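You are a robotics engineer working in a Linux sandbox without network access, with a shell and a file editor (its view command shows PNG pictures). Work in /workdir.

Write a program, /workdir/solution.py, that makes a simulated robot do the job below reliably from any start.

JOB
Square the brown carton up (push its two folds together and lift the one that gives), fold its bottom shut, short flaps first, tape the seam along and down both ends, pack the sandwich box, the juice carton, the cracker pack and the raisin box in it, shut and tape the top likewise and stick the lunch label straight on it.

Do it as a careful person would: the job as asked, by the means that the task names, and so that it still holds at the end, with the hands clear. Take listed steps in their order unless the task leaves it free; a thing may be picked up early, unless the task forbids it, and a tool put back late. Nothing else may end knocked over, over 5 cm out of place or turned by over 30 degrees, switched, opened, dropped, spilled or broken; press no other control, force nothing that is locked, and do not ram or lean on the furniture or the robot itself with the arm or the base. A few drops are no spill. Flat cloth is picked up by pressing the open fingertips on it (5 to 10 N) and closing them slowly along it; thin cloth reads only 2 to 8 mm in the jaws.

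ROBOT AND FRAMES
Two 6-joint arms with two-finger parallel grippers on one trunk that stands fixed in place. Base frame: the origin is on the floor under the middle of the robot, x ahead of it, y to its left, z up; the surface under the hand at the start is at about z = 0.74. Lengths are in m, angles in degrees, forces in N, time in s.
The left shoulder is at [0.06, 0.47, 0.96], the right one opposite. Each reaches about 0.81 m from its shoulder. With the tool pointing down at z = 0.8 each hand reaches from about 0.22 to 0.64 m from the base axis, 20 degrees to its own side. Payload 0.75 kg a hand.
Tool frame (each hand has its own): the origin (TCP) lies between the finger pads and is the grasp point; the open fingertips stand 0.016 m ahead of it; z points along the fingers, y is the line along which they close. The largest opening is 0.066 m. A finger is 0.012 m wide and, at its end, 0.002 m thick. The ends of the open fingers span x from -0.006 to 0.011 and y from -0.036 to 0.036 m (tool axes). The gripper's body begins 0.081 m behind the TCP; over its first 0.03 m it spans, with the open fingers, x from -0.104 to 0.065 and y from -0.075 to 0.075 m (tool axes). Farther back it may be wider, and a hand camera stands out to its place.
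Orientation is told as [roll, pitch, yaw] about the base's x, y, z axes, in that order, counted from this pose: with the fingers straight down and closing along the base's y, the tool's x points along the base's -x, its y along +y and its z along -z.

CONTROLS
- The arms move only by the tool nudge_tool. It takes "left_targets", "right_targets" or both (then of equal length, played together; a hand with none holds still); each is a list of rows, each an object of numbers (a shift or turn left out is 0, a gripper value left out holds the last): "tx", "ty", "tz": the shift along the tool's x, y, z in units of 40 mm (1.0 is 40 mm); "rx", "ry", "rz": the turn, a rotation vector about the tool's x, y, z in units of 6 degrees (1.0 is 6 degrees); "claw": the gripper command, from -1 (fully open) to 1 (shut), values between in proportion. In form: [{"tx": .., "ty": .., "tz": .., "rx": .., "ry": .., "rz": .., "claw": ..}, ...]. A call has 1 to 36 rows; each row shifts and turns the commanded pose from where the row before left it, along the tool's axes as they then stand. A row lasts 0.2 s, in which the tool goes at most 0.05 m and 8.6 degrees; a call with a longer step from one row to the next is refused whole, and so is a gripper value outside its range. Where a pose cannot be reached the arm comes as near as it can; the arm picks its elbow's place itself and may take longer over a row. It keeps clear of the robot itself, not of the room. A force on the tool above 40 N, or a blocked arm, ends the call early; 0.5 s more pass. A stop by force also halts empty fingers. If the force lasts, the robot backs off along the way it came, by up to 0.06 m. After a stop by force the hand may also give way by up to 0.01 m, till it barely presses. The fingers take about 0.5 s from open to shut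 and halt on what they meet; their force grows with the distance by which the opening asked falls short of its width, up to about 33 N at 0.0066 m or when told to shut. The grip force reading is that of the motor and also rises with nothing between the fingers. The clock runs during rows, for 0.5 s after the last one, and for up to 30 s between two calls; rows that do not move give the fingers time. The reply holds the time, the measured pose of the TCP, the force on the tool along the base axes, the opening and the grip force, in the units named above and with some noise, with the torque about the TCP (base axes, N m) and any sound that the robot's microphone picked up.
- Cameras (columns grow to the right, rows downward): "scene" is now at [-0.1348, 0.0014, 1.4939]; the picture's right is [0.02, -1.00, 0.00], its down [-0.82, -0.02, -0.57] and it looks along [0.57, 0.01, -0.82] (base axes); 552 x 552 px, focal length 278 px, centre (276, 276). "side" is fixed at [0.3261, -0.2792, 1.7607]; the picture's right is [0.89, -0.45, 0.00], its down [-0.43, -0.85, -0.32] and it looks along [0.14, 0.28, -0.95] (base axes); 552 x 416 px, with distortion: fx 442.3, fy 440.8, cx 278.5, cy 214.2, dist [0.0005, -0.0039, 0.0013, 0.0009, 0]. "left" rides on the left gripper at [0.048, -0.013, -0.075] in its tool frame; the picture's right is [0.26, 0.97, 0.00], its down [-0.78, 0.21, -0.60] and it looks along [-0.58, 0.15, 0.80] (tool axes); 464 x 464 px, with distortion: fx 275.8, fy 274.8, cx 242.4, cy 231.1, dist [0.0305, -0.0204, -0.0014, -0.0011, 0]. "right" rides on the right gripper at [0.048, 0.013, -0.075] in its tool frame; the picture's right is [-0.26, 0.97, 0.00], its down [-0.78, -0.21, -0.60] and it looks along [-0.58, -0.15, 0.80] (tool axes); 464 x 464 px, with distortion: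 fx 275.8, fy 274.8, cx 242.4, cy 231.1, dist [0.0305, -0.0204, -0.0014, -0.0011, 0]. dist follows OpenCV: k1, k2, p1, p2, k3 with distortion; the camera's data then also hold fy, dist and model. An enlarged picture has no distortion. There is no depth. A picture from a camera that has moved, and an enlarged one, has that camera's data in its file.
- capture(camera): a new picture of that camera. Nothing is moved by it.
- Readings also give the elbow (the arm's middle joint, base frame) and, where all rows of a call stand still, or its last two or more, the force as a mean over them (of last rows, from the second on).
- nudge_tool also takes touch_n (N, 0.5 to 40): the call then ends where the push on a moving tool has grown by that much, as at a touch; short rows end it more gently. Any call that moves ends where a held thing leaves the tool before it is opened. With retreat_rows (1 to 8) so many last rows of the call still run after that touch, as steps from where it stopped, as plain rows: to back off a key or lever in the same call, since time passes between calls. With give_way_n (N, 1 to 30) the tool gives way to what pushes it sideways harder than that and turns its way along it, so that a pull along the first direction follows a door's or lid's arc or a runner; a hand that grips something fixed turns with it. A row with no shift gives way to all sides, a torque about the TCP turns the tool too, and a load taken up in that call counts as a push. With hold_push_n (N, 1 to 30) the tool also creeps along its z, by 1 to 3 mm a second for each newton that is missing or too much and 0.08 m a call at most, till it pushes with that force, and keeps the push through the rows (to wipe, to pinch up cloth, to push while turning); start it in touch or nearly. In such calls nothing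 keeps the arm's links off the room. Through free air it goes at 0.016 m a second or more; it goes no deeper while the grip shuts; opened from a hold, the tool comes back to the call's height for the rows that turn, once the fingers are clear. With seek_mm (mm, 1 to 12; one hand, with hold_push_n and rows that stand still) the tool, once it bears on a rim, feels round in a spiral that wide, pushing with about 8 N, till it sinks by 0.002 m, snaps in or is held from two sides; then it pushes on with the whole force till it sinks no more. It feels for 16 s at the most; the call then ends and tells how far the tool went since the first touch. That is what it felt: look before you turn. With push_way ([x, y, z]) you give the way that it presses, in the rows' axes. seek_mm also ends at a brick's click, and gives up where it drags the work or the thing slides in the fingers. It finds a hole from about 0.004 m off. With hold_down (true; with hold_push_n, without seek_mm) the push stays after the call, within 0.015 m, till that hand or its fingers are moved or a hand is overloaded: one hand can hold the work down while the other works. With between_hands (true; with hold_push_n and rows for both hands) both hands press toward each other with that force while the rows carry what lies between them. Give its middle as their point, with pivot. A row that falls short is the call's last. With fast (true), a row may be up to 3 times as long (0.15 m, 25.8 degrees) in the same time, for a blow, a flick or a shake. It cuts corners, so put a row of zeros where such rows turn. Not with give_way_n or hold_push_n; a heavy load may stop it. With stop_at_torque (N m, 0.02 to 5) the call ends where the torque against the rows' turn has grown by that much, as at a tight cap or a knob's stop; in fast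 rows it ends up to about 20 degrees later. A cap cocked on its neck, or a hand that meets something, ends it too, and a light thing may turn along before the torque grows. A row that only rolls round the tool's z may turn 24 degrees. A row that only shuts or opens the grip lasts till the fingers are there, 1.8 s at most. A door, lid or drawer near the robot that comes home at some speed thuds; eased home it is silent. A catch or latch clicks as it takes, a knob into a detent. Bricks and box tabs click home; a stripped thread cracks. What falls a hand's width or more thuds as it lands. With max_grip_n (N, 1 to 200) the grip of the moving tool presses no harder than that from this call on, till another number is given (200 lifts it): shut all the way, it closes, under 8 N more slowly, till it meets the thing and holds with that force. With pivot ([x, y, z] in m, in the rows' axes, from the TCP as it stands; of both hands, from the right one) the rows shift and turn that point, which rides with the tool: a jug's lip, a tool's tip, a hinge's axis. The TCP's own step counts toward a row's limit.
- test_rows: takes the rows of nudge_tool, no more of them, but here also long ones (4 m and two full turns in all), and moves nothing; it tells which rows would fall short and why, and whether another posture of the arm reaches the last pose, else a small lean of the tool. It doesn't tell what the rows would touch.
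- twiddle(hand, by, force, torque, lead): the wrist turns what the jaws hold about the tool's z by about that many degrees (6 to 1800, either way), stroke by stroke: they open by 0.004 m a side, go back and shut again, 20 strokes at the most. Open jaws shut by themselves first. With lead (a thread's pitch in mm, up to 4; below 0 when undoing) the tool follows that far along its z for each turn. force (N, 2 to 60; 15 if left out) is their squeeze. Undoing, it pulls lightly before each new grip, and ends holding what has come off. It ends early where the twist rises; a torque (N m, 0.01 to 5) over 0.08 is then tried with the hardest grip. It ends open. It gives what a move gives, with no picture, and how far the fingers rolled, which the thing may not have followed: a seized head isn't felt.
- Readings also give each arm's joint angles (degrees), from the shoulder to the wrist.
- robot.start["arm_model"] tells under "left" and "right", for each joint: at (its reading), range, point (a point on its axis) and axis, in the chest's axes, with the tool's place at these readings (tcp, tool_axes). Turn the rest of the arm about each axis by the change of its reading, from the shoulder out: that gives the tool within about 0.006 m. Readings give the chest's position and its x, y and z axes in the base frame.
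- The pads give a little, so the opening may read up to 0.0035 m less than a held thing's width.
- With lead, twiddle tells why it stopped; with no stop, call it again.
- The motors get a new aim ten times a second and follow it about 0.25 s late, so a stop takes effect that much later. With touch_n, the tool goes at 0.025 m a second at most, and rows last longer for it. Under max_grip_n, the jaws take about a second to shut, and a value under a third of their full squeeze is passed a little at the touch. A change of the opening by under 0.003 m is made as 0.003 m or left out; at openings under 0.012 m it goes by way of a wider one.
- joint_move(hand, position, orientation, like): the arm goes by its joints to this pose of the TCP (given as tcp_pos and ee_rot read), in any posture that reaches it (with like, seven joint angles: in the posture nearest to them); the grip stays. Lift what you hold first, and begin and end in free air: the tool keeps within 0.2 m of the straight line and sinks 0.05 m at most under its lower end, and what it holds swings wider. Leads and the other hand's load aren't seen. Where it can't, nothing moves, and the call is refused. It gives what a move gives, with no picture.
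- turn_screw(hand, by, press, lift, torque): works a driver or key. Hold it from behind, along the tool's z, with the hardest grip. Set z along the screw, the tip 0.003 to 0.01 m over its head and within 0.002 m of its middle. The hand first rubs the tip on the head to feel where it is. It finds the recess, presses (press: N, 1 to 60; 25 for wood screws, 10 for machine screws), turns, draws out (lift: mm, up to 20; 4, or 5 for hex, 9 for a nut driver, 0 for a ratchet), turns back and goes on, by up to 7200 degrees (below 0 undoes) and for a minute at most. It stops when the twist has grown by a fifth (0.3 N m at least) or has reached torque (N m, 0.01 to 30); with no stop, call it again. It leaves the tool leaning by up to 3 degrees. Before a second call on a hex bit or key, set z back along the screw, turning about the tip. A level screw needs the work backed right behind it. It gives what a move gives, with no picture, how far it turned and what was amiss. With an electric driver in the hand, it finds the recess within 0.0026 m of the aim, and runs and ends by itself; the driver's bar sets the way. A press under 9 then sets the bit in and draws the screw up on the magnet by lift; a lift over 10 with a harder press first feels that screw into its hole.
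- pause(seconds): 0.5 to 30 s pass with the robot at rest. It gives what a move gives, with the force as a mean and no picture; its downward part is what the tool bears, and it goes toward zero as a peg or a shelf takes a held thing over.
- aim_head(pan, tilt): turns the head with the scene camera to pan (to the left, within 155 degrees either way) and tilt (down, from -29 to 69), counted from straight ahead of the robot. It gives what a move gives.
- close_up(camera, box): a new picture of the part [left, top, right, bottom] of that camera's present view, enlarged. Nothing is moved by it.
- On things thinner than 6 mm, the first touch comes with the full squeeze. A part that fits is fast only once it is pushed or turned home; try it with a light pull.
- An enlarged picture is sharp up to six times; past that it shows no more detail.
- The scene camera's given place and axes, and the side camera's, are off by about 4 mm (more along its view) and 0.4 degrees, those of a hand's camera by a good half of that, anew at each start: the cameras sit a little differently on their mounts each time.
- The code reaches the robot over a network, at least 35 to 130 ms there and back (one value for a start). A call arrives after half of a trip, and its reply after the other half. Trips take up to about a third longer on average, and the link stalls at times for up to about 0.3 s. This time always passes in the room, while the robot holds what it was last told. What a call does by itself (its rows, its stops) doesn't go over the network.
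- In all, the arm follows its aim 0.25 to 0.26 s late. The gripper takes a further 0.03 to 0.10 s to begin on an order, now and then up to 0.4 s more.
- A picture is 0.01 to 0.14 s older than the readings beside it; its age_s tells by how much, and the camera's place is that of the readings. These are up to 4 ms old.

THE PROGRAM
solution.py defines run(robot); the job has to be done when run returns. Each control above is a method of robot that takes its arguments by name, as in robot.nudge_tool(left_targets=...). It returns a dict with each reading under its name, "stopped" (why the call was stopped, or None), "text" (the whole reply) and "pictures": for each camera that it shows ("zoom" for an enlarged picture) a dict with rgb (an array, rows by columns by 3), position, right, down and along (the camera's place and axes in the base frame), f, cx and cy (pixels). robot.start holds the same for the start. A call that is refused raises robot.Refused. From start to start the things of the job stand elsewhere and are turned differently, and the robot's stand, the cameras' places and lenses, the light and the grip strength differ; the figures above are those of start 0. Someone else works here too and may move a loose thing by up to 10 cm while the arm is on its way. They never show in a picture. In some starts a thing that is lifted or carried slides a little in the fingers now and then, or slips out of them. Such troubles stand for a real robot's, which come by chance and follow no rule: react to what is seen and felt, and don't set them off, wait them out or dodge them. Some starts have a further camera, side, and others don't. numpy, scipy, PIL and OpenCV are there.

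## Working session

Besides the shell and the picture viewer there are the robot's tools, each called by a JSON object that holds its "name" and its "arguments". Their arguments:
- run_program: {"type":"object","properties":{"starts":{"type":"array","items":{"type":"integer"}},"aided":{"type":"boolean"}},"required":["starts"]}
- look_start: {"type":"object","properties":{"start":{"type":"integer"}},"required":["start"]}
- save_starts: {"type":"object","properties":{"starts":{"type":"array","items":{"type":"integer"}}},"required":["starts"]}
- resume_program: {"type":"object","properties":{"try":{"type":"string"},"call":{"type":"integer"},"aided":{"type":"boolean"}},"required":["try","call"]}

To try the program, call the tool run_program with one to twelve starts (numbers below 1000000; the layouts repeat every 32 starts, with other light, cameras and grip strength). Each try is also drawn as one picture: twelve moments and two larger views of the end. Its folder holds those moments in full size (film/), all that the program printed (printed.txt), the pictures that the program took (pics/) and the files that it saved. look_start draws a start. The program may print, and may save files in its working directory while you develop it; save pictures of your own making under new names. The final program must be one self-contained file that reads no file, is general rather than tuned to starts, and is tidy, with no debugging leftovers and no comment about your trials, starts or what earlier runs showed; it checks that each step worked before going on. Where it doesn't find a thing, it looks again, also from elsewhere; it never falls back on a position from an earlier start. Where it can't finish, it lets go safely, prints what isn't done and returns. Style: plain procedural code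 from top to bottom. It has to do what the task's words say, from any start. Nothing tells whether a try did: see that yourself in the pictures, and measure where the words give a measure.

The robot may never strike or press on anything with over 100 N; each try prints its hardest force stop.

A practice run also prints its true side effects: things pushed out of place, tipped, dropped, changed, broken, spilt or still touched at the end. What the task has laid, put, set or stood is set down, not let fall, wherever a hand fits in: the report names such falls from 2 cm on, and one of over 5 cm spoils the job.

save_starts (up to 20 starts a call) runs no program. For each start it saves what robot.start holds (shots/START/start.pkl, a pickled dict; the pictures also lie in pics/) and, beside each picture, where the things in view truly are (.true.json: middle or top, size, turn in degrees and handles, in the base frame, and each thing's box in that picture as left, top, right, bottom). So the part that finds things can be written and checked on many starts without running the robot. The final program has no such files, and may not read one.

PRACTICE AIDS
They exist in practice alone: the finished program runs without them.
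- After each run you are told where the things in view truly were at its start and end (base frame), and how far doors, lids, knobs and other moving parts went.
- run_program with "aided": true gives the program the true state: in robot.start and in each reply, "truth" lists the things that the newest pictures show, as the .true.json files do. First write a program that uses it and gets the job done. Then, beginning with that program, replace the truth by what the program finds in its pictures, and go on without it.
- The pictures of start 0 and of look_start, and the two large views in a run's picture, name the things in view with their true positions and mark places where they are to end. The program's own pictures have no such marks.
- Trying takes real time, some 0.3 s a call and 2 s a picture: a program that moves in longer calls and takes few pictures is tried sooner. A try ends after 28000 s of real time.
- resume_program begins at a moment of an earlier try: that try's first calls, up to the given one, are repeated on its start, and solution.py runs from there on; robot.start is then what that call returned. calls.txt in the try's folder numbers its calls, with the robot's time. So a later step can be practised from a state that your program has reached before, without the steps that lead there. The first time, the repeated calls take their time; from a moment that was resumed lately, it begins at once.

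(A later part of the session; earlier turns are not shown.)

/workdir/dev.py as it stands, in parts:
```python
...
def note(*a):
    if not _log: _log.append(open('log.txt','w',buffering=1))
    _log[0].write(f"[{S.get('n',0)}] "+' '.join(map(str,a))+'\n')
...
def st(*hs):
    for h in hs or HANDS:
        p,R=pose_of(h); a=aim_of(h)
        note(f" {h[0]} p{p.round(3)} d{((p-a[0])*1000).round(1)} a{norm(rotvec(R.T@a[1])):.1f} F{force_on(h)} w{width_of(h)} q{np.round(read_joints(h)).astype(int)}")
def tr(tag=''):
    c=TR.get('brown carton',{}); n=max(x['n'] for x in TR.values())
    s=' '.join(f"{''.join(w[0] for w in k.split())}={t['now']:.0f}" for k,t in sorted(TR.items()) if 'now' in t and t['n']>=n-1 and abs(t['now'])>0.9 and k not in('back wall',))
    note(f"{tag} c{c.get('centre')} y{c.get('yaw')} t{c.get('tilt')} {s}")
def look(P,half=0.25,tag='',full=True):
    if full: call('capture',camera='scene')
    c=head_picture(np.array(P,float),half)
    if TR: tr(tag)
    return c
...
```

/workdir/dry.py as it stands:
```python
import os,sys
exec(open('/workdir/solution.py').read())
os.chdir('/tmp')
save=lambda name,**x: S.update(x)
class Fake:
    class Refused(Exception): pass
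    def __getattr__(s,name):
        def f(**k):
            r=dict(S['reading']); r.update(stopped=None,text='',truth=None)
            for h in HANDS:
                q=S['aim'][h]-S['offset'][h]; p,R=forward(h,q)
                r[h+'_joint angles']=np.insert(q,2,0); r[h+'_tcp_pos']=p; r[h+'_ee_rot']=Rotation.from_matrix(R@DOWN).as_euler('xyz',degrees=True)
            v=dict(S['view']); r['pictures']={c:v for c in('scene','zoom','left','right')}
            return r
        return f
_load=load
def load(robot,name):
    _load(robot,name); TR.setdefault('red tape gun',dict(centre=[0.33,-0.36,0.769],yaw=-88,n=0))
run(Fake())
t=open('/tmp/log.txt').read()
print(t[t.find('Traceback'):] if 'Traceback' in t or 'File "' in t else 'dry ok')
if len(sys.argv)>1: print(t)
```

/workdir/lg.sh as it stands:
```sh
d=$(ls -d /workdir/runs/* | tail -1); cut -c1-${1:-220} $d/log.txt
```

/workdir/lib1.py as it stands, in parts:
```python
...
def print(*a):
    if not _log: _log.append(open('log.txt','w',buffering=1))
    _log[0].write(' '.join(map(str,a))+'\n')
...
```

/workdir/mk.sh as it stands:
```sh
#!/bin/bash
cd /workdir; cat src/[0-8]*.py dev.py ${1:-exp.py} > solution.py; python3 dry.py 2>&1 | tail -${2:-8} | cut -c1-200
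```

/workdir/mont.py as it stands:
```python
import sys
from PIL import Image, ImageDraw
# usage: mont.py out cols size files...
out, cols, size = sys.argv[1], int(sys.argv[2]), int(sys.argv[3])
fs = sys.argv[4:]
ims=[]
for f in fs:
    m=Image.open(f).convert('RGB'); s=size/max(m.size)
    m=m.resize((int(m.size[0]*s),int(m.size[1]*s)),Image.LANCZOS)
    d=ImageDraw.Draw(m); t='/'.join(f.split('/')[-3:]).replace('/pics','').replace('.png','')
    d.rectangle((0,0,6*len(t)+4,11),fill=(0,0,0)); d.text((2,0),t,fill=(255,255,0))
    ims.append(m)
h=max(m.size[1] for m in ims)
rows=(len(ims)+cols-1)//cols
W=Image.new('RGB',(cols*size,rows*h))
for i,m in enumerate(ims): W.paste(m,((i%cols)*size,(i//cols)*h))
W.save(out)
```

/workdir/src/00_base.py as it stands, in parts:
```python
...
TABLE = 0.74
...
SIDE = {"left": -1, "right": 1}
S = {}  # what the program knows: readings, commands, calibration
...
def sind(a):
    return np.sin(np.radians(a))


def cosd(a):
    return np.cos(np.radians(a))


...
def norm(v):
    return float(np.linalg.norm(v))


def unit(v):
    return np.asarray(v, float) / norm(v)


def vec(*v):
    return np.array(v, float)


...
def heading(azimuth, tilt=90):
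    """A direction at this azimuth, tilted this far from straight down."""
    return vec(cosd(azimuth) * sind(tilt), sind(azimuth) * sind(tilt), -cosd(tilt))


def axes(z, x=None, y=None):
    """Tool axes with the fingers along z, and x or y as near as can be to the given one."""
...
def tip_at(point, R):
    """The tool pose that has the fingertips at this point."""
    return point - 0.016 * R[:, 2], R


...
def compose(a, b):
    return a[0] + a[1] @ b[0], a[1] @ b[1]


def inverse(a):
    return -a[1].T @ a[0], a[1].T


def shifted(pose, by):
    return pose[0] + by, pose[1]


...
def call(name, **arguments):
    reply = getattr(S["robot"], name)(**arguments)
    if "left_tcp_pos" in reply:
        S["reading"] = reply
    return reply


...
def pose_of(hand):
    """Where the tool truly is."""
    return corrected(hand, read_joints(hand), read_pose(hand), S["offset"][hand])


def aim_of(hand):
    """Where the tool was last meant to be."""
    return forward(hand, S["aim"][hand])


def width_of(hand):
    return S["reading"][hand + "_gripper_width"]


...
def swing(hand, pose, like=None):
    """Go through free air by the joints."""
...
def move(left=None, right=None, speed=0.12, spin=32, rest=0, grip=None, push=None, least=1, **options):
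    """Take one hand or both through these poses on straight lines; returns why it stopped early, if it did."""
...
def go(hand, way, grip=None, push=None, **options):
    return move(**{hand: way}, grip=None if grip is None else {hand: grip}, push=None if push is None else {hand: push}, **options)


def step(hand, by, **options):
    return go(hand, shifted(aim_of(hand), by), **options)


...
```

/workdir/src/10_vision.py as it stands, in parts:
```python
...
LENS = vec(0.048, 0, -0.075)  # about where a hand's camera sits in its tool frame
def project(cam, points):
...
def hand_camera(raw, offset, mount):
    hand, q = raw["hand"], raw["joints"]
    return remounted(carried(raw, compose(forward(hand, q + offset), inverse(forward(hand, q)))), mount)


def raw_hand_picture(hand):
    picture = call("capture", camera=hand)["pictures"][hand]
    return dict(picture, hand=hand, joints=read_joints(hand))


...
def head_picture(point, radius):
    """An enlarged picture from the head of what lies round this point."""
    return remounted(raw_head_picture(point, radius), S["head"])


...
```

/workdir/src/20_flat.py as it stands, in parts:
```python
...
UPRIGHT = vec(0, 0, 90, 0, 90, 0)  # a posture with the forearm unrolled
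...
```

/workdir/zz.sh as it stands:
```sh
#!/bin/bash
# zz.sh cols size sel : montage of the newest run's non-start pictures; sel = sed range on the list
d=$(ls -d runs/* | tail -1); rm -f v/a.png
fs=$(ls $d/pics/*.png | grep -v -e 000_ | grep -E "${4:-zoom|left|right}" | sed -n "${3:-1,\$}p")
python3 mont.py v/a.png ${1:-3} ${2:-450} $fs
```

```bash
cd /workdir && ./lg.sh 400; ./zz.sh 1 600 2,3
```

```text
[63]  c[0.408, 0.085, 0.742] y-90.0 t0 lw=2
[67] CK g0
[68]  r p[ 0.338 -0.318  0.759] d[-0.3 -0.3 -0.3] a0.2 F[2.  0.6 3.8] w0.0502 q[ 29  21 128   2  29 -63]
[69]  r p[ 0.338 -0.317  0.757] d[-0.7 -0.2 -1.6] a0.4 F[2.8 1.  7.7] w0.0218 q[ 29  22 128   1  28 -62]
[70] held c [ 50. -21. -12.] h [-43.  -6. -12.] 0 70 0.0218
[70] CK g1
[71]  r p[ 0.337 -0.318  0.787] d[-1.6 -0.5 -1.5] a0.4 F[  0.5   0.1 -10.5] w0.0215 q[ 29  16 128   1  34 -63]
[72] 0.03 c [ 52. -23.  -1.] h [-40.  -6. -19.] 10 72 0.0215
[73]  r p[ 0.338 -0.319  0.858] d[-0.9 -1.3 -1.3] a0.3 F[ 0.   0.4 -8.1] w0.0215 q[ 29   6 125   2  48 -63]
[74] 0.1 c [ 49. -24.  19.] h [-28.  -6. -33.] 33 74 0.0215
[75]  r p[ 0.337 -0.319  0.957] d[-1.5 -1.4 -2. ] a0.3 F[  1.2   0.2 -11.3] w0.0215 q[ 29  -5 115   2  68 -63]
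[76] 0.2 c [ 46. -24.  27.] h [-19.  -4. -39.] 44 76 0.0215
[77]  r p[ 0.338 -0.318  1.016] d[-0.8 -0.9 -2.9] a0.3 F[  1.9   0.6 -10.1] w0.0215 q[ 29  -8 107   1  79 -63]
[78] 0.26 c [ 46. -24.  27.] h [-20.  -3. -39.] 44 78 0.0215
[79]  r p[ 0.339 -0.317  0.996] d[ 0.9  0.4 -2.5] a0.2 F[1.6 0.1 1.1] w0.0215 q[ 29  -7 109   2  75 -63]
[80] CK e
```

View /workdir/v/a.png

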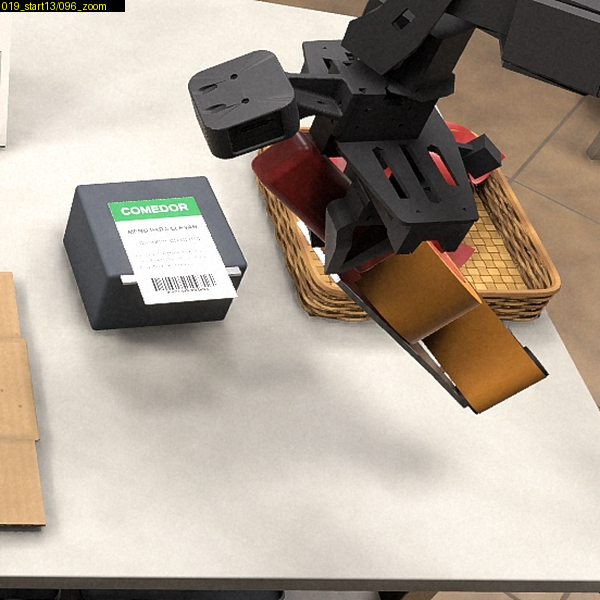

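```bash
cd /workdir && cat > exp.py <<'EOF'
al=44
HELD=(vec(0.046,-0.017,0.027),np.column_stack([vec(cosd(al),0,sind(al)),-Y,vec(sind(al),0,-cosd(al))]))
ROLLER=vec(0.141,-0.047,0)
def gun_tool(centre,d,n,p):
    h=d*cosd(p)+n*sind(p); y=n*cosd(p)-d*sind(p); R=np.column_stack([-h,y,np.cross(-h,y)])
    return compose((centre-R@ROLLER,R),inverse(HELD))
def rel(tag=''):
    call('capture',camera='scene'); g=TR['red tape gun']; p,R=pose_of('right')
    note(tag,'c',((vec(*g['centre'])-p)@R*1000).round(),'h',((vec(*g['handles'][0])-p)@R*1000).round(),g['n'],width_of('right'),[k for k in TR if 'tape' in k and 'gun' not in k])
    head_picture(compose(pose_of('right'),HELD)[0]+compose(pose_of('right'),HELD)[1]@ROLLER,0.11); st('right')
def main(robot):
    load(robot,'e')
    S['load']['right']=(0.29,HELD[0]+HELD[1]@vec(0.02,0,0)); S['point']['right']=HELD[0]+HELD[1]@ROLLER
    e=heading(160); P=vec(0.47,-0.12,0.765)
    go('right',gun_tool(P+0.08*Z,e,Z,55)); rel('up')
    go('right',gun_tool(P,e,Z,55),speed=0.05); rel('touch'); save('t0')
    go('right',gun_tool(P,e,Z,55),push=-5*Z,least=4); rel('press')
    for s in (0.03,0.08,0.14):
        go('right',gun_tool(P+s*e,e,Z,55),speed=0.04); rel(s)
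    save('t1')
    go('right',gun_tool(P+0.14*e+0.04*Z,e,Z,55),speed=0.04,push=0*Z); rel('lift')
    tr()
EOF
./mk.sh
```

```text
dry ok
```

{"name": "resume_program", "arguments": {"try": "019_start13", "call": 80, "aided": true}}

```text
start 13: the program ran to its end; ended at 110 s after 21 calls; force stops 0; side effects: lunch carton left top is still touched; lunch tape gun is still touched; picture: runs/020_start13/film.png
truly, at the start (base frame, m): brown carton middle [0.434, 0.088, 0.742], turned -79.0 degrees; sandwich box middle [0.519, 0.501, 0.764], turned 3.0 degrees; brown carton inside top [0.391, 0.079, 0.818], turned -79.0 degrees; juice carton middle [0.524, 0.423, 0.763], turned 3.0 degrees; cracker pack middle [0.527, 0.35, 0.758], turned 3.0 degrees; raisin box middle [0.531, 0.28, 0.755], turned 3.0 degrees; lunch label middle [0.506, -0.289, 0.815], turned -84.0 degrees; brown carton back bottom flap middle [0.375, -0.076, 0.751], turned to 0.0 degrees (shut 90.0, open 0.0); brown carton back wall middle [0.462, -0.06, 0.751], turned to 178.0 degrees (shut 90.0, open 0.0); brown carton front bottom flap middle [0.347, 0.071, 0.742], turned to 0.0 degrees (shut 90.0, open 0.0); brown carton left bottom flap middle [0.345, 0.102, 0.748], turned to 0.0 degrees (shut 90.0, open 0.0); brown carton left wall middle [0.429, 0.117, 0.748], turned to 2.0 degrees (shut 90.0, open 0.0); brown carton back top flap middle [0.549, -0.043, 0.751], turned to 0.0 degrees (shut 90.0, open 0.0); brown carton front top flap middle [0.522, 0.104, 0.742], turned to 0.0 degrees (shut 90.0, open 0.0); brown carton left top flap middle [0.512, 0.133, 0.748], turned to 0.0 degrees (shut 90.0, open 0.0); lunch tray middle [0.525, 0.393, 0.745], turned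 3.0 degrees
truly, at the end (base frame, m): brown carton middle [0.408, 0.084, 0.742], turned -90.0 degrees; sandwich box middle [0.519, 0.501, 0.764], turned 3.0 degrees; brown carton inside top [0.364, 0.085, 0.819], turned -90.0 degrees; juice carton middle [0.524, 0.423, 0.763], turned 3.0 degrees; cracker pack middle [0.527, 0.35, 0.758], turned 3.0 degrees; raisin box middle [0.531, 0.28, 0.755], turned 3.0 degrees; lunch label middle [0.506, -0.289, 0.815], turned -84.0 degrees; brown carton left top flap middle [0.494, 0.114, 0.748], turned to 0.2 degrees (shut 90.0, open 0.0); brown carton front top flap middle [0.497, 0.084, 0.742], turned to 0.1 degrees (shut 90.0, open 0.0); red tape gun middle [0.3, -0.06, 0.94], turned -20.0 degrees; brown carton left wall middle [0.409, 0.114, 0.748], turned to 2.0 degrees (shut 90.0, open 0.0); brown carton left bottom flap middle [0.324, 0.115, 0.748], turned to 0.0 degrees (shut 90.0, open 0.0); brown carton front bottom flap middle [0.32, 0.085, 0.742], turned to 0.1 degrees (shut 90.0, open 0.0); brown carton back top flap middle [0.497, -0.066, 0.751], turned to 0.4 degrees (shut 90.0, open 0.0); brown carton back wall middle [0.408, -0.066, 0.751], turned to 178.0 degrees (shut 90.0, open 0.0); brown carton back bottom flap middle [0.319, -0.065, 0.751], turned to 0.2 degrees (shut 90.0, open 0.0)
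truly, parts that move: brown carton back bottom flap turns from 90 (shut) to 0 (open) degrees: 0 at the start, 0 to 0.2 on the way, 0.2 at the end; brown carton back wall turns from 90 (shut) to 0 (open) degrees: 178 at the start, 178 to 178 on the way, 178 at the end; brown carton front bottom flap turns from 90 (shut) to 0 (open) degrees: 0 at the start, 0 to 0.1 on the way, 0.1 at the end; brown carton left bottom flap turns from 90 (shut) to 0 (open) degrees: 0 at the start, 0 to 0 on the way, 0 at the end; brown carton left wall turns from 90 (shut) to 0 (open) degrees: 2 at the start, 2 to 2 on the way, 2 at the end; brown carton back top flap turns from 90 (shut) to 0 (open) degrees: 0 at the start, 0 to 0.4 on the way, 0.4 at the end; brown carton front top flap turns from 90 (shut) to 0 (open) degrees: 0 at the start, 0 to 0.1 on the way, 0.1 at the end; brown carton left top flap turns from 90 (shut) to 0 (open) degrees: 0 at the start, 0 to 0.3 on the way, 0.2 at the end
```

```bash
cd /workdir && ./lg.sh 400; ./zz.sh 4 450 2,9
```

```text
[82] up c [ 45. -18.  31.] h [-20.   1. -35.] 82 0.0215 []
[83]  r p[ 0.392 -0.08   1.017] d[-1.7 -1.3 -2.7] a1.1 F[-4.3 -8.1 -3.4] w0.0215 q[ 54   3 111 -41  14   8]
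[85] touch c [ 46. -18.  31.] h [-19.  -1. -35.] 85 0.0215 []
[86]  r p[ 0.392 -0.077  0.943] d[-1.1  1.7  3.3] a0.5 F[0.1 0.  0.7] w0.0215 q[  54   11  117 -107    9   73]
[86] CK t0
[88] press c [ 46. -19.  31.] h [-19.   0. -36.] 88 0.0215 []
[89]  r p[ 0.392 -0.078  0.941] d[-1.   0.9  0.9] a1.0 F[-1.3 -0.8  4. ] w0.0215 q[  54   11  117 -107    9   73]
[91] 0.03 c [ 46. -20.  31.] h [-19.   1. -36.] 91 0.0215 []
[92]  r p[ 0.367 -0.07   0.94 ] d[ 1.4 -1.1  0. ] a1.0 F[ 6.6  7.3 -1. ] w0.0215 q[  58   10  119 -101   13   70]
[94] 0.08 c [ 47. -19.  30.] h [-18.   2. -36.] 94 0.0215 []
[95]  r p[ 0.32  -0.054  0.94 ] d[ 2.  -2.1  0.3] a0.8 F[ 5.   7.4 -2. ] w0.0215 q[ 67   9 121 -95  19  70]
[97] 0.14 c [ 47. -19.  30.] h [-17.   2. -37.] 97 0.0215 []
[98]  r p[ 0.264 -0.033  0.94 ] d[ 2.3 -2.3  0.1] a1.0 F[-0.6 -8.1  2.3] w0.0215 q[ 77   9 120 -88  27  68]
[98] CK t1
[100] lift c [ 48. -18.  30.] h [-17.   2. -36.] 100 0.0215 []
[101]  r p[ 0.261 -0.032  0.976] d[-1.  -1.4 -4.1] a0.7 F[ 0.5  0.6 -9.9] w0.0215 q[ 77   5 117 -73  28  53]
[101]  c[0.408, 0.084, 0.742] y-90.0 t0 lw=2
```

View /workdir/v/a.png

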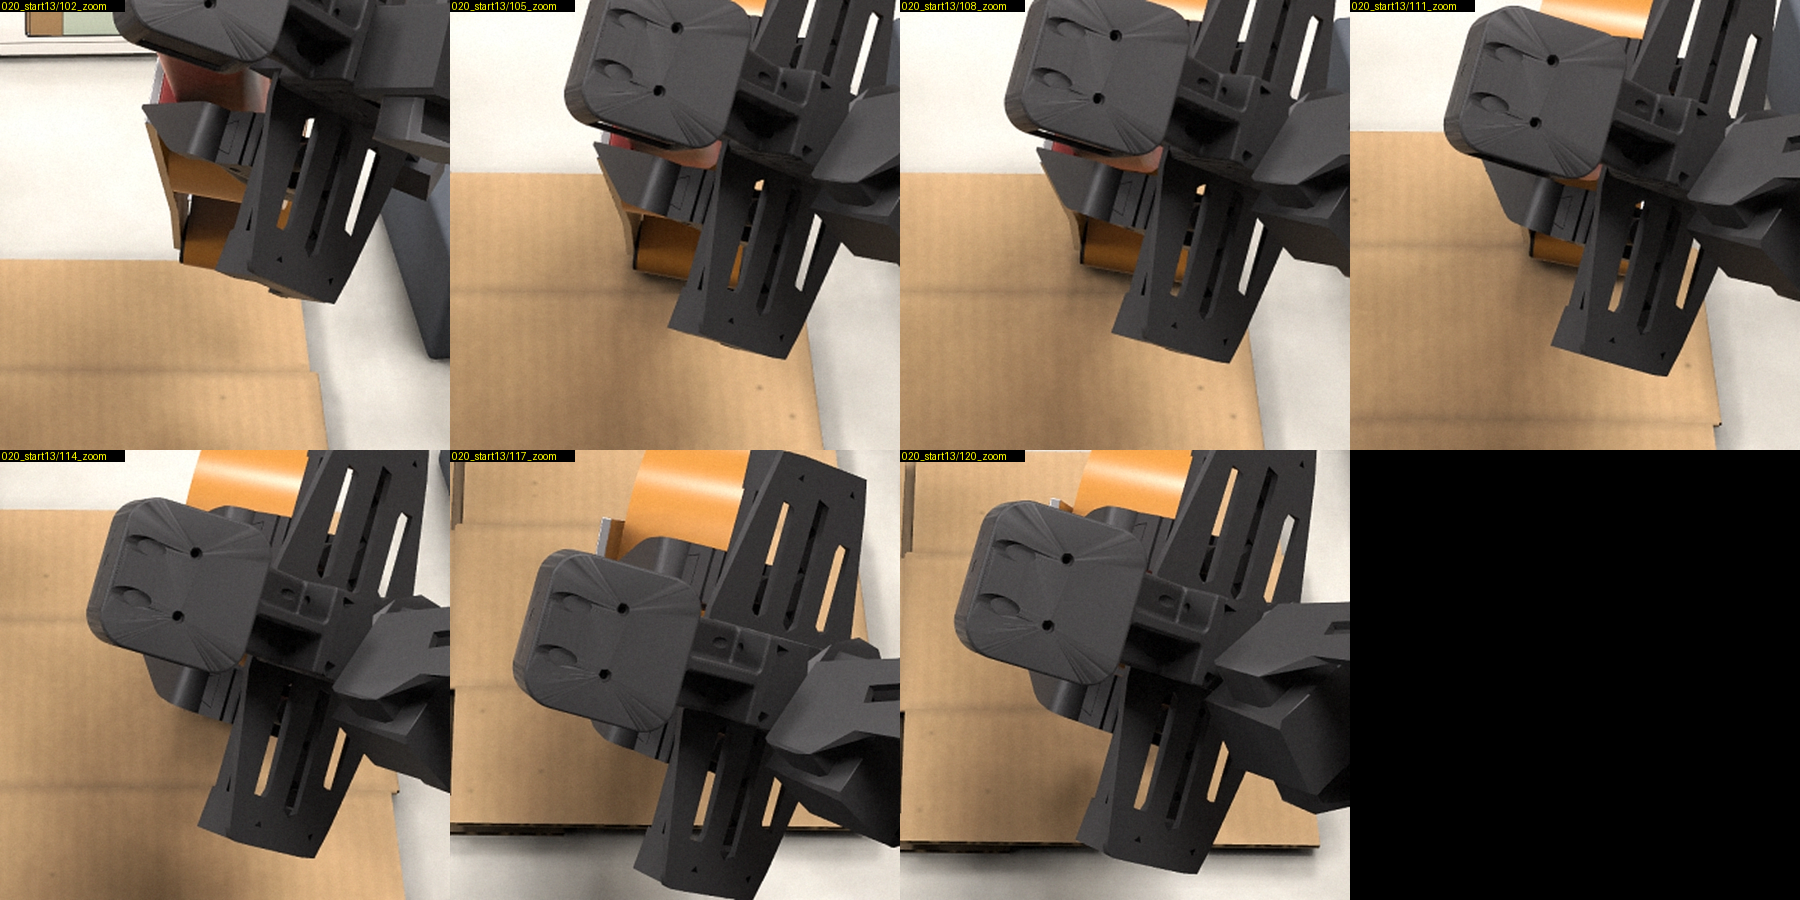

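```bash
cd /workdir && ls runs/020_start13/film | tr '\n' ' '; python3 -c "
from PIL import Image
i=Image.open('runs/020_start13/film.png'); print(i.size)
w,h=i.size; i.crop((0,h-h*2//5,w,h)).save('v/a.png')"
```

```text
00_70s.png 01_76s.png 02_81s.png 03_87s.png 04_94s.png 05_99s.png 06_102s.png 07_104s.png 08_106s.png 09_108s.png 10_110s.png 11_110s.png (1280, 1000)
```

View /workdir/v/a.png

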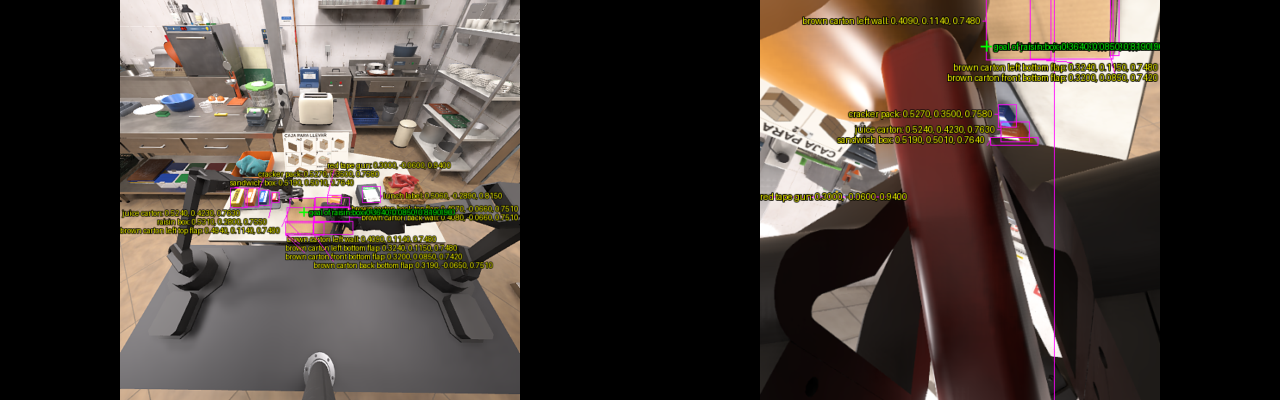

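```bash
cd /workdir && cat >> dev.py <<'EOF'
def peek_pose(hand,target,az,tilt,dist):
    way=heading(az,tilt); R=axes(way,x=-Z+0.01*way)@axes(vec(-0.5,-0.15*SIDE[hand],0.85),x=X).T
    return (target-dist*way-R@LENS,R)
al=44
HELD=(vec(0.046,-0.017,0.029),np.column_stack([vec(cosd(al),0,sind(al)),-Y,vec(sind(al),0,-cosd(al))]))
ROLLER=vec(0.141,-0.047,0)
def gun_tool(centre,d,n,p):
    h=d*cosd(p)+n*sind(p); y=n*cosd(p)-d*sind(p); R=np.column_stack([-h,y,np.cross(-h,y)])
    return compose((centre-R@ROLLER,R),inverse(HELD))
def zoom(hand,P,r):
    c=raw_hand_picture(hand); cc=hand_camera(c,S['offset'][hand],S['mount'][hand]); half=int(np.clip(r*c['f']/norm(P-cc['position']),30,230))
    u,v=np.clip(project(cc,P),half,464-half).astype(int).tolist(); call('close_up',camera=hand,box=[u-half,v-half,u+half,v+half])
EOF
cat > exp.py <<'EOF'
def main(robot):
    load(robot,'t1')
    e=heading(160); P=vec(0.47,-0.12,0.765); Q=P+0.1*e
    step('left',0.08*Z,push=0*Z); go('left',peek_pose('left',Q,-100,68,0.26)); zoom('left',Q,0.13)
    go('right',gun_tool(P+0.14*e+0.04*Z,e,Z,55),speed=0.04,push=0*Z); zoom('left',Q,0.13)
    go('right',gun_tool(P+0.14*e+0.04*Z,e,Z,100),speed=0.08); zoom('left',Q,0.13); tr()
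EOF
./mk.sh
```

```text
dry ok
```

{"name": "resume_program", "arguments": {"try": "020_start13", "call": 98, "aided": true}}

```text
start 13: the program ran to its end; ended at 118 s after 10 calls; force stops 0; side effects: lunch tape gun is still touched; picture: runs/021_start13/film.png
truly, at the start (base frame, m): brown carton middle [0.434, 0.088, 0.742], turned -79.0 degrees; sandwich box middle [0.519, 0.501, 0.764], turned 3.0 degrees; brown carton inside top [0.391, 0.079, 0.818], turned -79.0 degrees; juice carton middle [0.524, 0.423, 0.763], turned 3.0 degrees; cracker pack middle [0.527, 0.35, 0.758], turned 3.0 degrees; raisin box middle [0.531, 0.28, 0.755], turned 3.0 degrees; lunch label middle [0.506, -0.289, 0.815], turned -84.0 degrees; brown carton back bottom flap middle [0.375, -0.076, 0.751], turned to 0.0 degrees (shut 90.0, open 0.0); brown carton back wall middle [0.462, -0.06, 0.751], turned to 178.0 degrees (shut 90.0, open 0.0); brown carton front bottom flap middle [0.347, 0.071, 0.742], turned to 0.0 degrees (shut 90.0, open 0.0); brown carton left bottom flap middle [0.345, 0.102, 0.748], turned to 0.0 degrees (shut 90.0, open 0.0); brown carton left wall middle [0.429, 0.117, 0.748], turned to 2.0 degrees (shut 90.0, open 0.0); brown carton back top flap middle [0.549, -0.043, 0.751], turned to 0.0 degrees (shut 90.0, open 0.0); brown carton front top flap middle [0.522, 0.104, 0.742], turned to 0.0 degrees (shut 90.0, open 0.0); brown carton left top flap middle [0.512, 0.133, 0.748], turned to 0.0 degrees (shut 90.0, open 0.0); lunch tray middle [0.525, 0.393, 0.745], turned 3.0 degrees
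truly, at the end (base frame, m): sandwich box middle [0.519, 0.501, 0.764], turned 3.0 degrees; brown carton inside top [0.36, 0.085, 0.818], turned -88.0 degrees; juice carton middle [0.524, 0.423, 0.763], turned 3.0 degrees; cracker pack middle [0.527, 0.35, 0.758], turned 3.0 degrees; raisin box middle [0.531, 0.28, 0.755], turned 3.0 degrees; lunch label middle [0.506, -0.289, 0.815], turned -84.0 degrees; red tape gun middle [0.405, -0.098, 0.933], turned 160.0 degrees; brown carton left wall middle [0.404, 0.116, 0.748], turned to 2.0 degrees (shut 90.0, open 0.0); brown carton left bottom flap middle [0.319, 0.114, 0.748], turned to 0.0 degrees (shut 90.0, open 0.0); brown carton front bottom flap middle [0.316, 0.084, 0.742], turned to 0.1 degrees (shut 90.0, open 0.0); brown carton left top flap middle [0.489, 0.118, 0.748], turned to 0.4 degrees (shut 90.0, open 0.0); brown carton front top flap middle [0.494, 0.088, 0.742], turned to -0.0 degrees (shut 90.0, open 0.0); brown carton back wall middle [0.409, -0.064, 0.751], turned to 178.0 degrees (shut 90.0, open 0.0); brown carton back bottom flap middle [0.32, -0.066, 0.751], turned to 0.3 degrees (shut 90.0, open 0.0); brown carton back top flap middle [0.498, -0.061, 0.751], turned to 0.4 degrees (shut 90.0, open 0.0); label feeder middle [0.532, -0.287, 0.777], turned -84.0 degrees
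truly, parts that move: brown carton back bottom flap turns from 90 (shut) to 0 (open) degrees: 0 at the start, 0 to 0.3 on the way, 0.3 at the end; brown carton back wall turns from 90 (shut) to 0 (open) degrees: 178 at the start, 178 to 178 on the way, 178 at the end; brown carton front bottom flap turns from 90 (shut) to 0 (open) degrees: 0 at the start, 0 to 0.1 on the way, 0.1 at the end; brown carton left bottom flap turns from 90 (shut) to 0 (open) degrees: 0 at the start, 0 to 0 on the way, 0 at the end; brown carton left wall turns from 90 (shut) to 0 (open) degrees: 2 at the start, 2 to 2 on the way, 2 at the end; brown carton back top flap turns from 90 (shut) to 0 (open) degrees: 0 at the start, 0 to 0.4 on the way, 0.4 at the end; brown carton front top flap turns from 90 (shut) to 0 (open) degrees: 0 at the start, 0 to 0.1 on the way, -0 at the end; brown carton left top flap turns from 90 (shut) to 0 (open) degrees: 0 at the start, 0 to 0.4 on the way, 0.4 at the end
```

```bash
cd /workdir && ./lg.sh 400; ./zz.sh 3 550 2,9 zoom
```

```text
[108]  c[0.405, 0.086, 0.745] y-88.0 t2 lw=2
```

View /workdir/v/a.png

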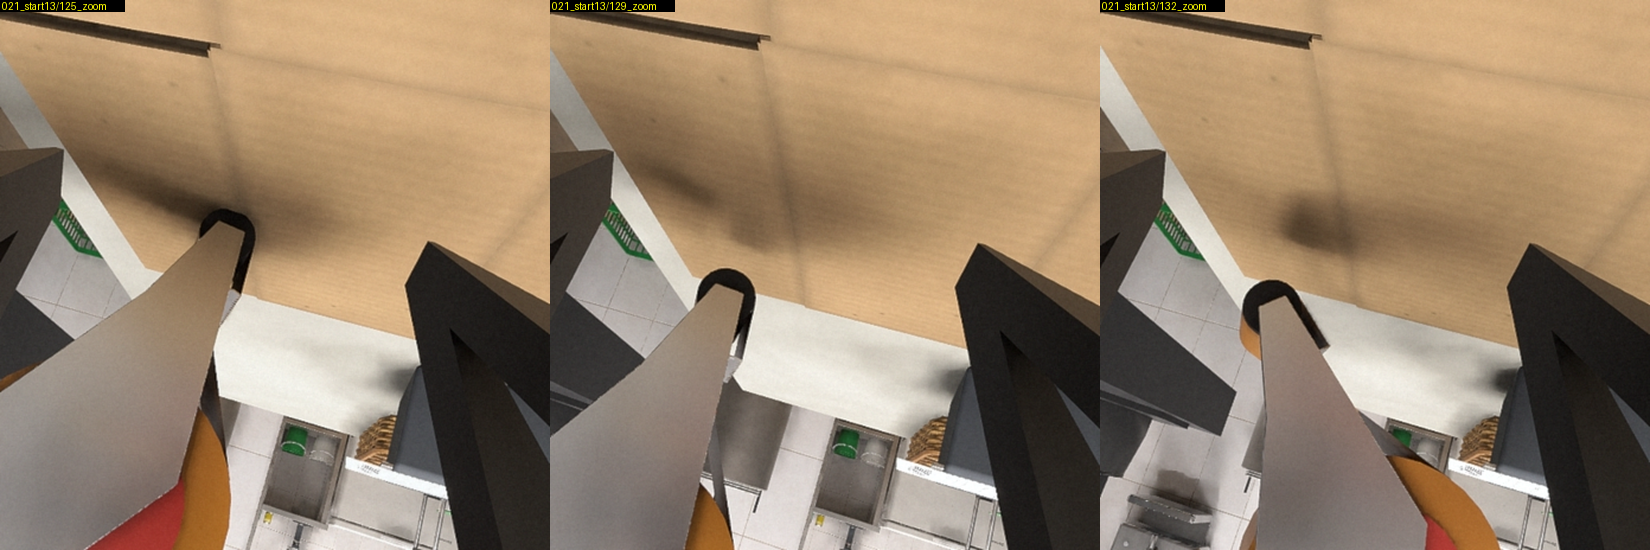

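```bash
cd /workdir && cat > exp.py <<'EOF'
def main(robot):
    load(robot,'t1')
    e=heading(160); P=vec(0.47,-0.12,0.765); Q=P+0.1*e
    step('left',0.08*Z,push=0*Z); go('left',peek_pose('left',Q,-100,68,0.26))
    go('right',gun_tool(P+0.14*e+0.03*Z,e,Z,55),speed=0.06,push=0*Z)
    for p,F in ((75,18),(105,12),(25,5)):
        go('right',gun_tool(P+0.06*e+0.03*Z,e,Z,p)); go('right',gun_tool(P+0.06*e,e,Z,p),speed=0.05)
        go('right',aim_of('right'),push=-F*Z,least=4,rest=8); st('right'); zoom('left',Q,0.1)
        go('right',gun_tool(P+0.11*e,e,Z,p),speed=0.02); st('right')
        go('right',gun_tool(P+0.12*e+0.02*Z,e,Z,p),speed=0.04,push=0*Z); zoom('left',Q,0.1); tr()
EOF
./mk.sh
```

```text
dry ok
```

{"name": "resume_program", "arguments": {"try": "020_start13", "call": 98, "aided": true}}

```text
start 13: the program ran to its end; ended at 147 s after 30 calls; force stops 0; side effects: lunch tape gun is still touched; picture: runs/022_start13/film.png
truly, at the start (base frame, m): brown carton middle [0.434, 0.088, 0.742], turned -79.0 degrees; sandwich box middle [0.519, 0.501, 0.764], turned 3.0 degrees; brown carton inside top [0.391, 0.079, 0.818], turned -79.0 degrees; juice carton middle [0.524, 0.423, 0.763], turned 3.0 degrees; cracker pack middle [0.527, 0.35, 0.758], turned 3.0 degrees; raisin box middle [0.531, 0.28, 0.755], turned 3.0 degrees; lunch label middle [0.506, -0.289, 0.815], turned -84.0 degrees; brown carton back bottom flap middle [0.375, -0.076, 0.751], turned to 0.0 degrees (shut 90.0, open 0.0); brown carton back wall middle [0.462, -0.06, 0.751], turned to 178.0 degrees (shut 90.0, open 0.0); brown carton front bottom flap middle [0.347, 0.071, 0.742], turned to 0.0 degrees (shut 90.0, open 0.0); brown carton left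 bottom flap middle [0.345, 0.102, 0.748], turned to 0.0 degrees (shut 90.0, open 0.0); brown carton left wall middle [0.429, 0.117, 0.748], turned to 2.0 degrees (shut 90.0, open 0.0); brown carton back top flap middle [0.549, -0.043, 0.751], turned to 0.0 degrees (shut 90.0, open 0.0); brown carton front top flap middle [0.522, 0.104, 0.742], turned to 0.0 degrees (shut 90.0, open 0.0); brown carton left top flap middle [0.512, 0.133, 0.748], turned to 0.0 degrees (shut 90.0, open 0.0); lunch tray middle [0.525, 0.393, 0.745], turned 3.0 degrees
truly, at the end (base frame, m): sandwich box middle [0.519, 0.501, 0.764], turned 3.0 degrees; brown carton inside top [0.36, 0.085, 0.818], turned -88.0 degrees; juice carton middle [0.524, 0.423, 0.763], turned 3.0 degrees; cracker pack middle [0.527, 0.35, 0.758], turned 3.0 degrees; raisin box middle [0.531, 0.28, 0.755], turned 3.0 degrees; lunch label middle [0.506, -0.289, 0.815], turned -84.0 degrees; red tape gun middle [0.358, -0.088, 0.94], turned -22.0 degrees; brown carton left wall middle [0.404, 0.116, 0.748], turned to 2.0 degrees (shut 90.0, open 0.0); brown carton left bottom flap middle [0.319, 0.114, 0.748], turned to 0.0 degrees (shut 90.0, open 0.0); brown carton front bottom flap middle [0.316, 0.084, 0.742], turned to 0.1 degrees (shut 90.0, open 0.0); brown carton left top flap middle [0.489, 0.118, 0.748], turned to 0.4 degrees (shut 90.0, open 0.0); brown carton front top flap middle [0.494, 0.088, 0.742], turned to -0.0 degrees (shut 90.0, open 0.0); brown carton back wall middle [0.409, -0.064, 0.751], turned to 178.0 degrees (shut 90.0, open 0.0); brown carton back bottom flap middle [0.32, -0.066, 0.751], turned to 0.3 degrees (shut 90.0, open 0.0); brown carton back top flap middle [0.498, -0.061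, 0.751], turned to 0.4 degrees (shut 90.0, open 0.0); lunch tray middle [0.525, 0.393, 0.745], turned 3.0 degrees
truly, parts that move: brown carton back bottom flap turns from 90 (shut) to 0 (open) degrees: 0 at the start, 0 to 0.3 on the way, 0.3 at the end; brown carton back wall turns from 90 (shut) to 0 (open) degrees: 178 at the start, 178 to 178 on the way, 178 at the end; brown carton front bottom flap turns from 90 (shut) to 0 (open) degrees: 0 at the start, 0 to 0.1 on the way, 0.1 at the end; brown carton left bottom flap turns from 90 (shut) to 0 (open) degrees: 0 at the start, 0 to 0 on the way, 0 at the end; brown carton left wall turns from 90 (shut) to 0 (open) degrees: 2 at the start, 2 to 2 on the way, 2 at the end; brown carton back top flap turns from 90 (shut) to 0 (open) degrees: 0 at the start, 0 to 0.4 on the way, 0.4 at the end; brown carton front top flap turns from 90 (shut) to 0 (open) degrees: 0 at the start, 0 to 0 on the way, -0 at the end; brown carton left top flap turns from 90 (shut) to 0 (open) degrees: 0 at the start, 0 to 0.4 on the way, 0.4 at the end
```

```bash
cd /workdir && ./lg.sh 400; ./zz.sh 3 450 2,9 zoom
```

```text
[104]  r p[ 0.398 -0.082  0.96 ] d[ 0.5 -0.6 -0.3] a0.6 F[-0.1 -0.5 19.3] w0.0215 q[ 46   9 111  32  12 -54]
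[107]  r p[ 0.355 -0.07   0.957] d[ 4.4 -5.8 -3.5] a2.0 F[ 6.8  4.6 10.4] w0.0218 q[ 53   7 115  10   9 -30]
[110]  c[0.405, 0.086, 0.745] y-88.0 t2 lw=2
[113]  r p[ 0.493 -0.12   0.937] d[ 1.2 -3.4 -7.6] a1.0 F[3.3 0.4 7.5] w0.0215 q[ 26  28  87  55  49 -66]
[116]  r p[ 0.45  -0.106  0.938] d[ 4.8 -7.1 -6.4] a1.2 F[11.2  4.   3.3] w0.0215 q[ 30  22  96  58  43 -68]
[119]  c[0.405, 0.086, 0.745] y-88.0 t2 lw=2
[122]  r p[ 0.351 -0.06   0.961] d[ 87.5 -26.3  86.2] a45.8 F[ 0.   5.8 15.9] w0.0215 q[ 55   7 117 -14   2  -6]
[125]  r p[ 0.321 -0.059  0.961] d[103.9 -42.9  86.8] a47.4 F[ 5.8  8.7 -6.9] w0.0215 q[ 61   5 117 -32  10  17]
[128]  c[0.405, 0.086, 0.745] y-88.0 t2 lw=2
```

View /workdir/v/a.png

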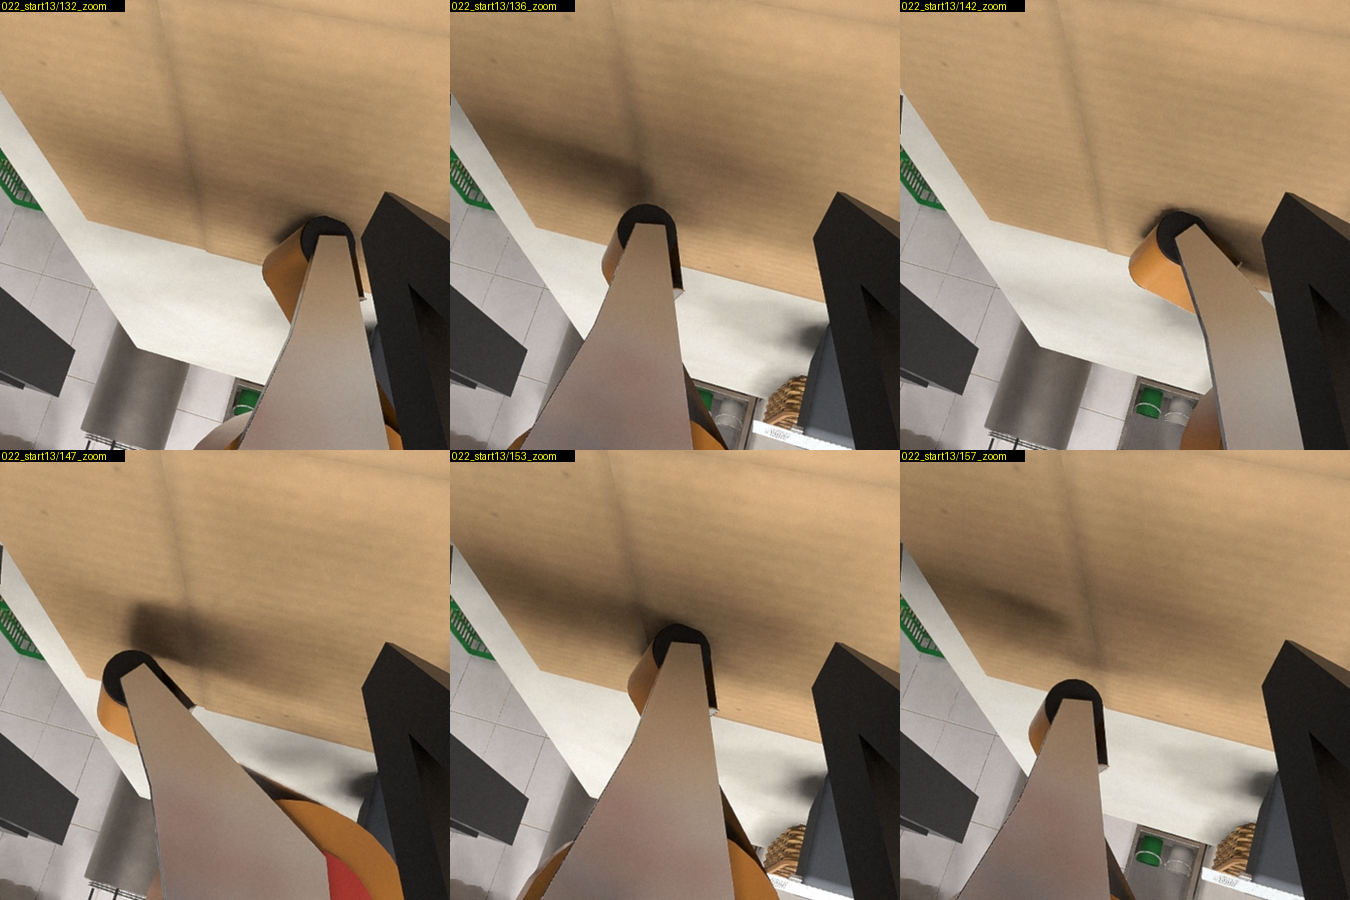

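```bash
cd /workdir
cat > exp.py <<'EOF'
def frame():
    c=TR['brown carton']; u=heading(c['yaw']); return vec(c['centre'][0],c['centre'][1],TABLE),u,np.cross(Z,u)
def main(robot):
    load(robot,'b')
    move(shifted(aim_of('left'),0.1*Z),shifted(aim_of('right'),0.1*Z))
    look(vec(0.41,0,0.78),0.28); O,u,w=frame(); O=O+0.003*Y; B=O+0.105*u+0.004*Z; A=O-0.105*u+0.002*Z
    def ori(t,fw=0.1): return axes(unit(-Z*cosd(t)+u*sind(t)+fw*X),x=-w)
    TIP=vec(0.002,-0.033,0.016); S['point']['right']=TIP; RR=ori(-24)
    def L(a,off=0): return tip_at(A+off,ori(np.interp(a,(15,75),(20,30))))
    def K(a): return B+0.15*(cosd(a)*u+sind(a)*Z)
    def R(p): return (p-RR@TIP,RR)
    swing('left',L(0,-0.015*u+0.08*Z),UPRIGHT); swing('right',R(K(2)+0.015*u+0.08*Z),UPRIGHT)
    move(L(0,-0.015*u),R(K(2)+0.015*u),grip={'left':0,'right':0.066},speed=0.08)
    move(L(0),R(K(2)),speed=0.03)
    def both(Ls,Rs,f,tag,**k): move(Ls,Rs,push={'left':f*u,'right':-f*u},**k); st(); look(O+0.07*Z,0.26,tag,False)
    both([L(0)],[R(K(2))],22,'sq',least=8,rest=3)
    both([L(0)]*2,[R(K(a)) for a in (6,14)],22,14,speed=0.03,rest=2)
    an=(20,26,32); both([L(a) for a in an],[R(K(a)) for a in an],6,32,speed=0.06)
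    an=(42,52,62); both([L(a) for a in an],[R(K(a)) for a in an],3,62,speed=0.06)
    an=(52,42,32,22,12); both([L(a) for a in an],[R(K(a)+0.002*u) for a in an],0,'back',speed=0.06)
    def fork(a,d=0.017): return R(K(a)-d*Z+np.interp(a,(25,60,90,130),(-0.004,-0.004,0.004,0.022))*u)
    an=(18,25,35,45,55,65,75); both([L(a) for a in an],[fork(a) for a in an],0,75,speed=0.07)
    an=(80,85,90); both([L(75,h*(Z+0.08*u)) for h in (0.02,0.045,0.06)],[fork(a) for a in an],0,90,speed=0.05)
    go('right',fork(90,0.023),push=-6*Z,least=3)
    step('left',-0.08*u+0.08*Z); st('right'); look(O+0.07*Z,0.26,'alone',False); save('c')
    for top in (110,125):
        go('right',[fork(a,0.023) for a in np.linspace(90,top,5)],push=0*Z,speed=0.06); look(O+0.07*Z,0.26,top,False)
        go('right',[fork(a,0.012) for a in np.linspace(top,60,7)],speed=0.06); look(O+0.07*Z,0.26,'back',False)
        if top==110: go('right',[fork(a,0.023) for a in (70,80,90)],push=-5*Z,speed=0.06)
    step('right',0.03*u+0.08*Z); call('pause',seconds=8); look(O+0.07*Z,0.26,'later',False)
    save('d')
EOF
./mk.sh
```

```text
dry ok
```

{"name": "resume_program", "arguments": {"try": "009_start13", "call": 59, "aided": true}}

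```text
start 13: the program ran to its end; ended at 124 s after 36 calls; force stops 0; side effects: none; picture: runs/023_start13/film.png
truly, at the start (base frame, m): brown carton middle [0.434, 0.088, 0.742], turned -79.0 degrees; sandwich box middle [0.519, 0.501, 0.764], turned 3.0 degrees; brown carton inside top [0.391, 0.079, 0.818], turned -79.0 degrees; juice carton middle [0.524, 0.423, 0.763], turned 3.0 degrees; cracker pack middle [0.527, 0.35, 0.758], turned 3.0 degrees; raisin box middle [0.531, 0.28, 0.755], turned 3.0 degrees; lunch label middle [0.506, -0.289, 0.815], turned -84.0 degrees; brown carton back bottom flap middle [0.375, -0.076, 0.751], turned to 0.0 degrees (shut 90.0, open 0.0); brown carton back wall middle [0.462, -0.06, 0.751], turned to 178.0 degrees (shut 90.0, open 0.0); brown carton front bottom flap middle [0.347, 0.071, 0.742], turned to 0.0 degrees (shut 90.0, open 0.0); brown carton left bottom flap middle [0.345, 0.102, 0.748], turned to 0.0 degrees (shut 90.0, open 0.0); brown carton left wall middle [0.429, 0.117, 0.748], turned to 2.0 degrees (shut 90.0, open 0.0); brown carton back top flap middle [0.549, -0.043, 0.751], turned to 0.0 degrees (shut 90.0, open 0.0); brown carton front top flap middle [0.522, 0.104, 0.742], turned to 0.0 degrees (shut 90.0, open 0.0); brown carton left top flap middle [0.512, 0.133, 0.748], turned to 0.0 degrees (shut 90.0, open 0.0); lunch tray middle [0.525, 0.393, 0.745], turned 3.0 degrees
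truly, at the end (base frame, m): brown carton middle [0.411, 0.174, 0.742], turned -90.0 degrees; sandwich box middle [0.528, 0.542, 0.764], turned 0.0 degrees; brown carton inside top [0.366, 0.174, 0.819], turned -90.0 degrees; juice carton middle [0.528, 0.464, 0.763], turned 0.0 degrees; cracker pack middle [0.529, 0.391, 0.758], turned 0.0 degrees; raisin box middle [0.529, 0.322, 0.755], turned 0.0 degrees; lunch label middle [0.506, -0.289, 0.815], turned -84.0 degrees; brown carton left wall middle [0.411, 0.208, 0.768], turned to 17.4 degrees (shut 90.0, open 0.0); brown carton left bottom flap middle [0.326, 0.208, 0.768], turned to 0.0 degrees (shut 90.0, open 0.0); brown carton left top flap middle [0.496, 0.207, 0.767], turned to 1.1 degrees (shut 90.0, open 0.0); brown carton front bottom flap middle [0.322, 0.175, 0.742], turned to 0.0 degrees (shut 90.0, open 0.0); brown carton front top flap middle [0.5, 0.173, 0.742], turned to -0.1 degrees (shut 90.0, open 0.0); brown carton back wall middle [0.41, 0.031, 0.791], turned to 162.6 degrees (shut 90.0, open 0.0); brown carton right wall middle [0.409, -0.003, 0.764], turned to 17.4 degrees (shut 90.0, open 0.0); brown carton back bottom flap middle [0.321, 0.031, 0.79], turned to 0.2 degrees (shut 90.0, open 0.0); brown carton back top flap middle [0.498, 0.03, 0.791], turned to 0.0 degrees (shut 90.0, open 0.0)
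truly, parts that move: brown carton back bottom flap turns from 90 (shut) to 0 (open) degrees: 0 at the start, 0 to 0.2 on the way, 0.2 at the end; brown carton back wall turns from 90 (shut) to 0 (open) degrees: 178 at the start, 117 to 178 on the way, 162.6 at the end; brown carton front bottom flap turns from 90 (shut) to 0 (open) degrees: 0 at the start, 0 to 0.1 on the way, 0 at the end; brown carton left bottom flap turns from 90 (shut) to 0 (open) degrees: 0 at the start, 0 to 0 on the way, 0 at the end; brown carton left wall turns from 90 (shut) to 0 (open) degrees: 2 at the start, 2 to 63 on the way, 17.4 at the end; brown carton back top flap turns from 90 (shut) to 0 (open) degrees: 0 at the start, 0 to 0 on the way, 0 at the end; brown carton front top flap turns from 90 (shut) to 0 (open) degrees: 0 at the start, -0.1 to 1.1 on the way, -0.1 at the end; brown carton left top flap turns from 90 (shut) to 0 (open) degrees: 0 at the start, 0 to 3.4 on the way, 1.1 at the end
```

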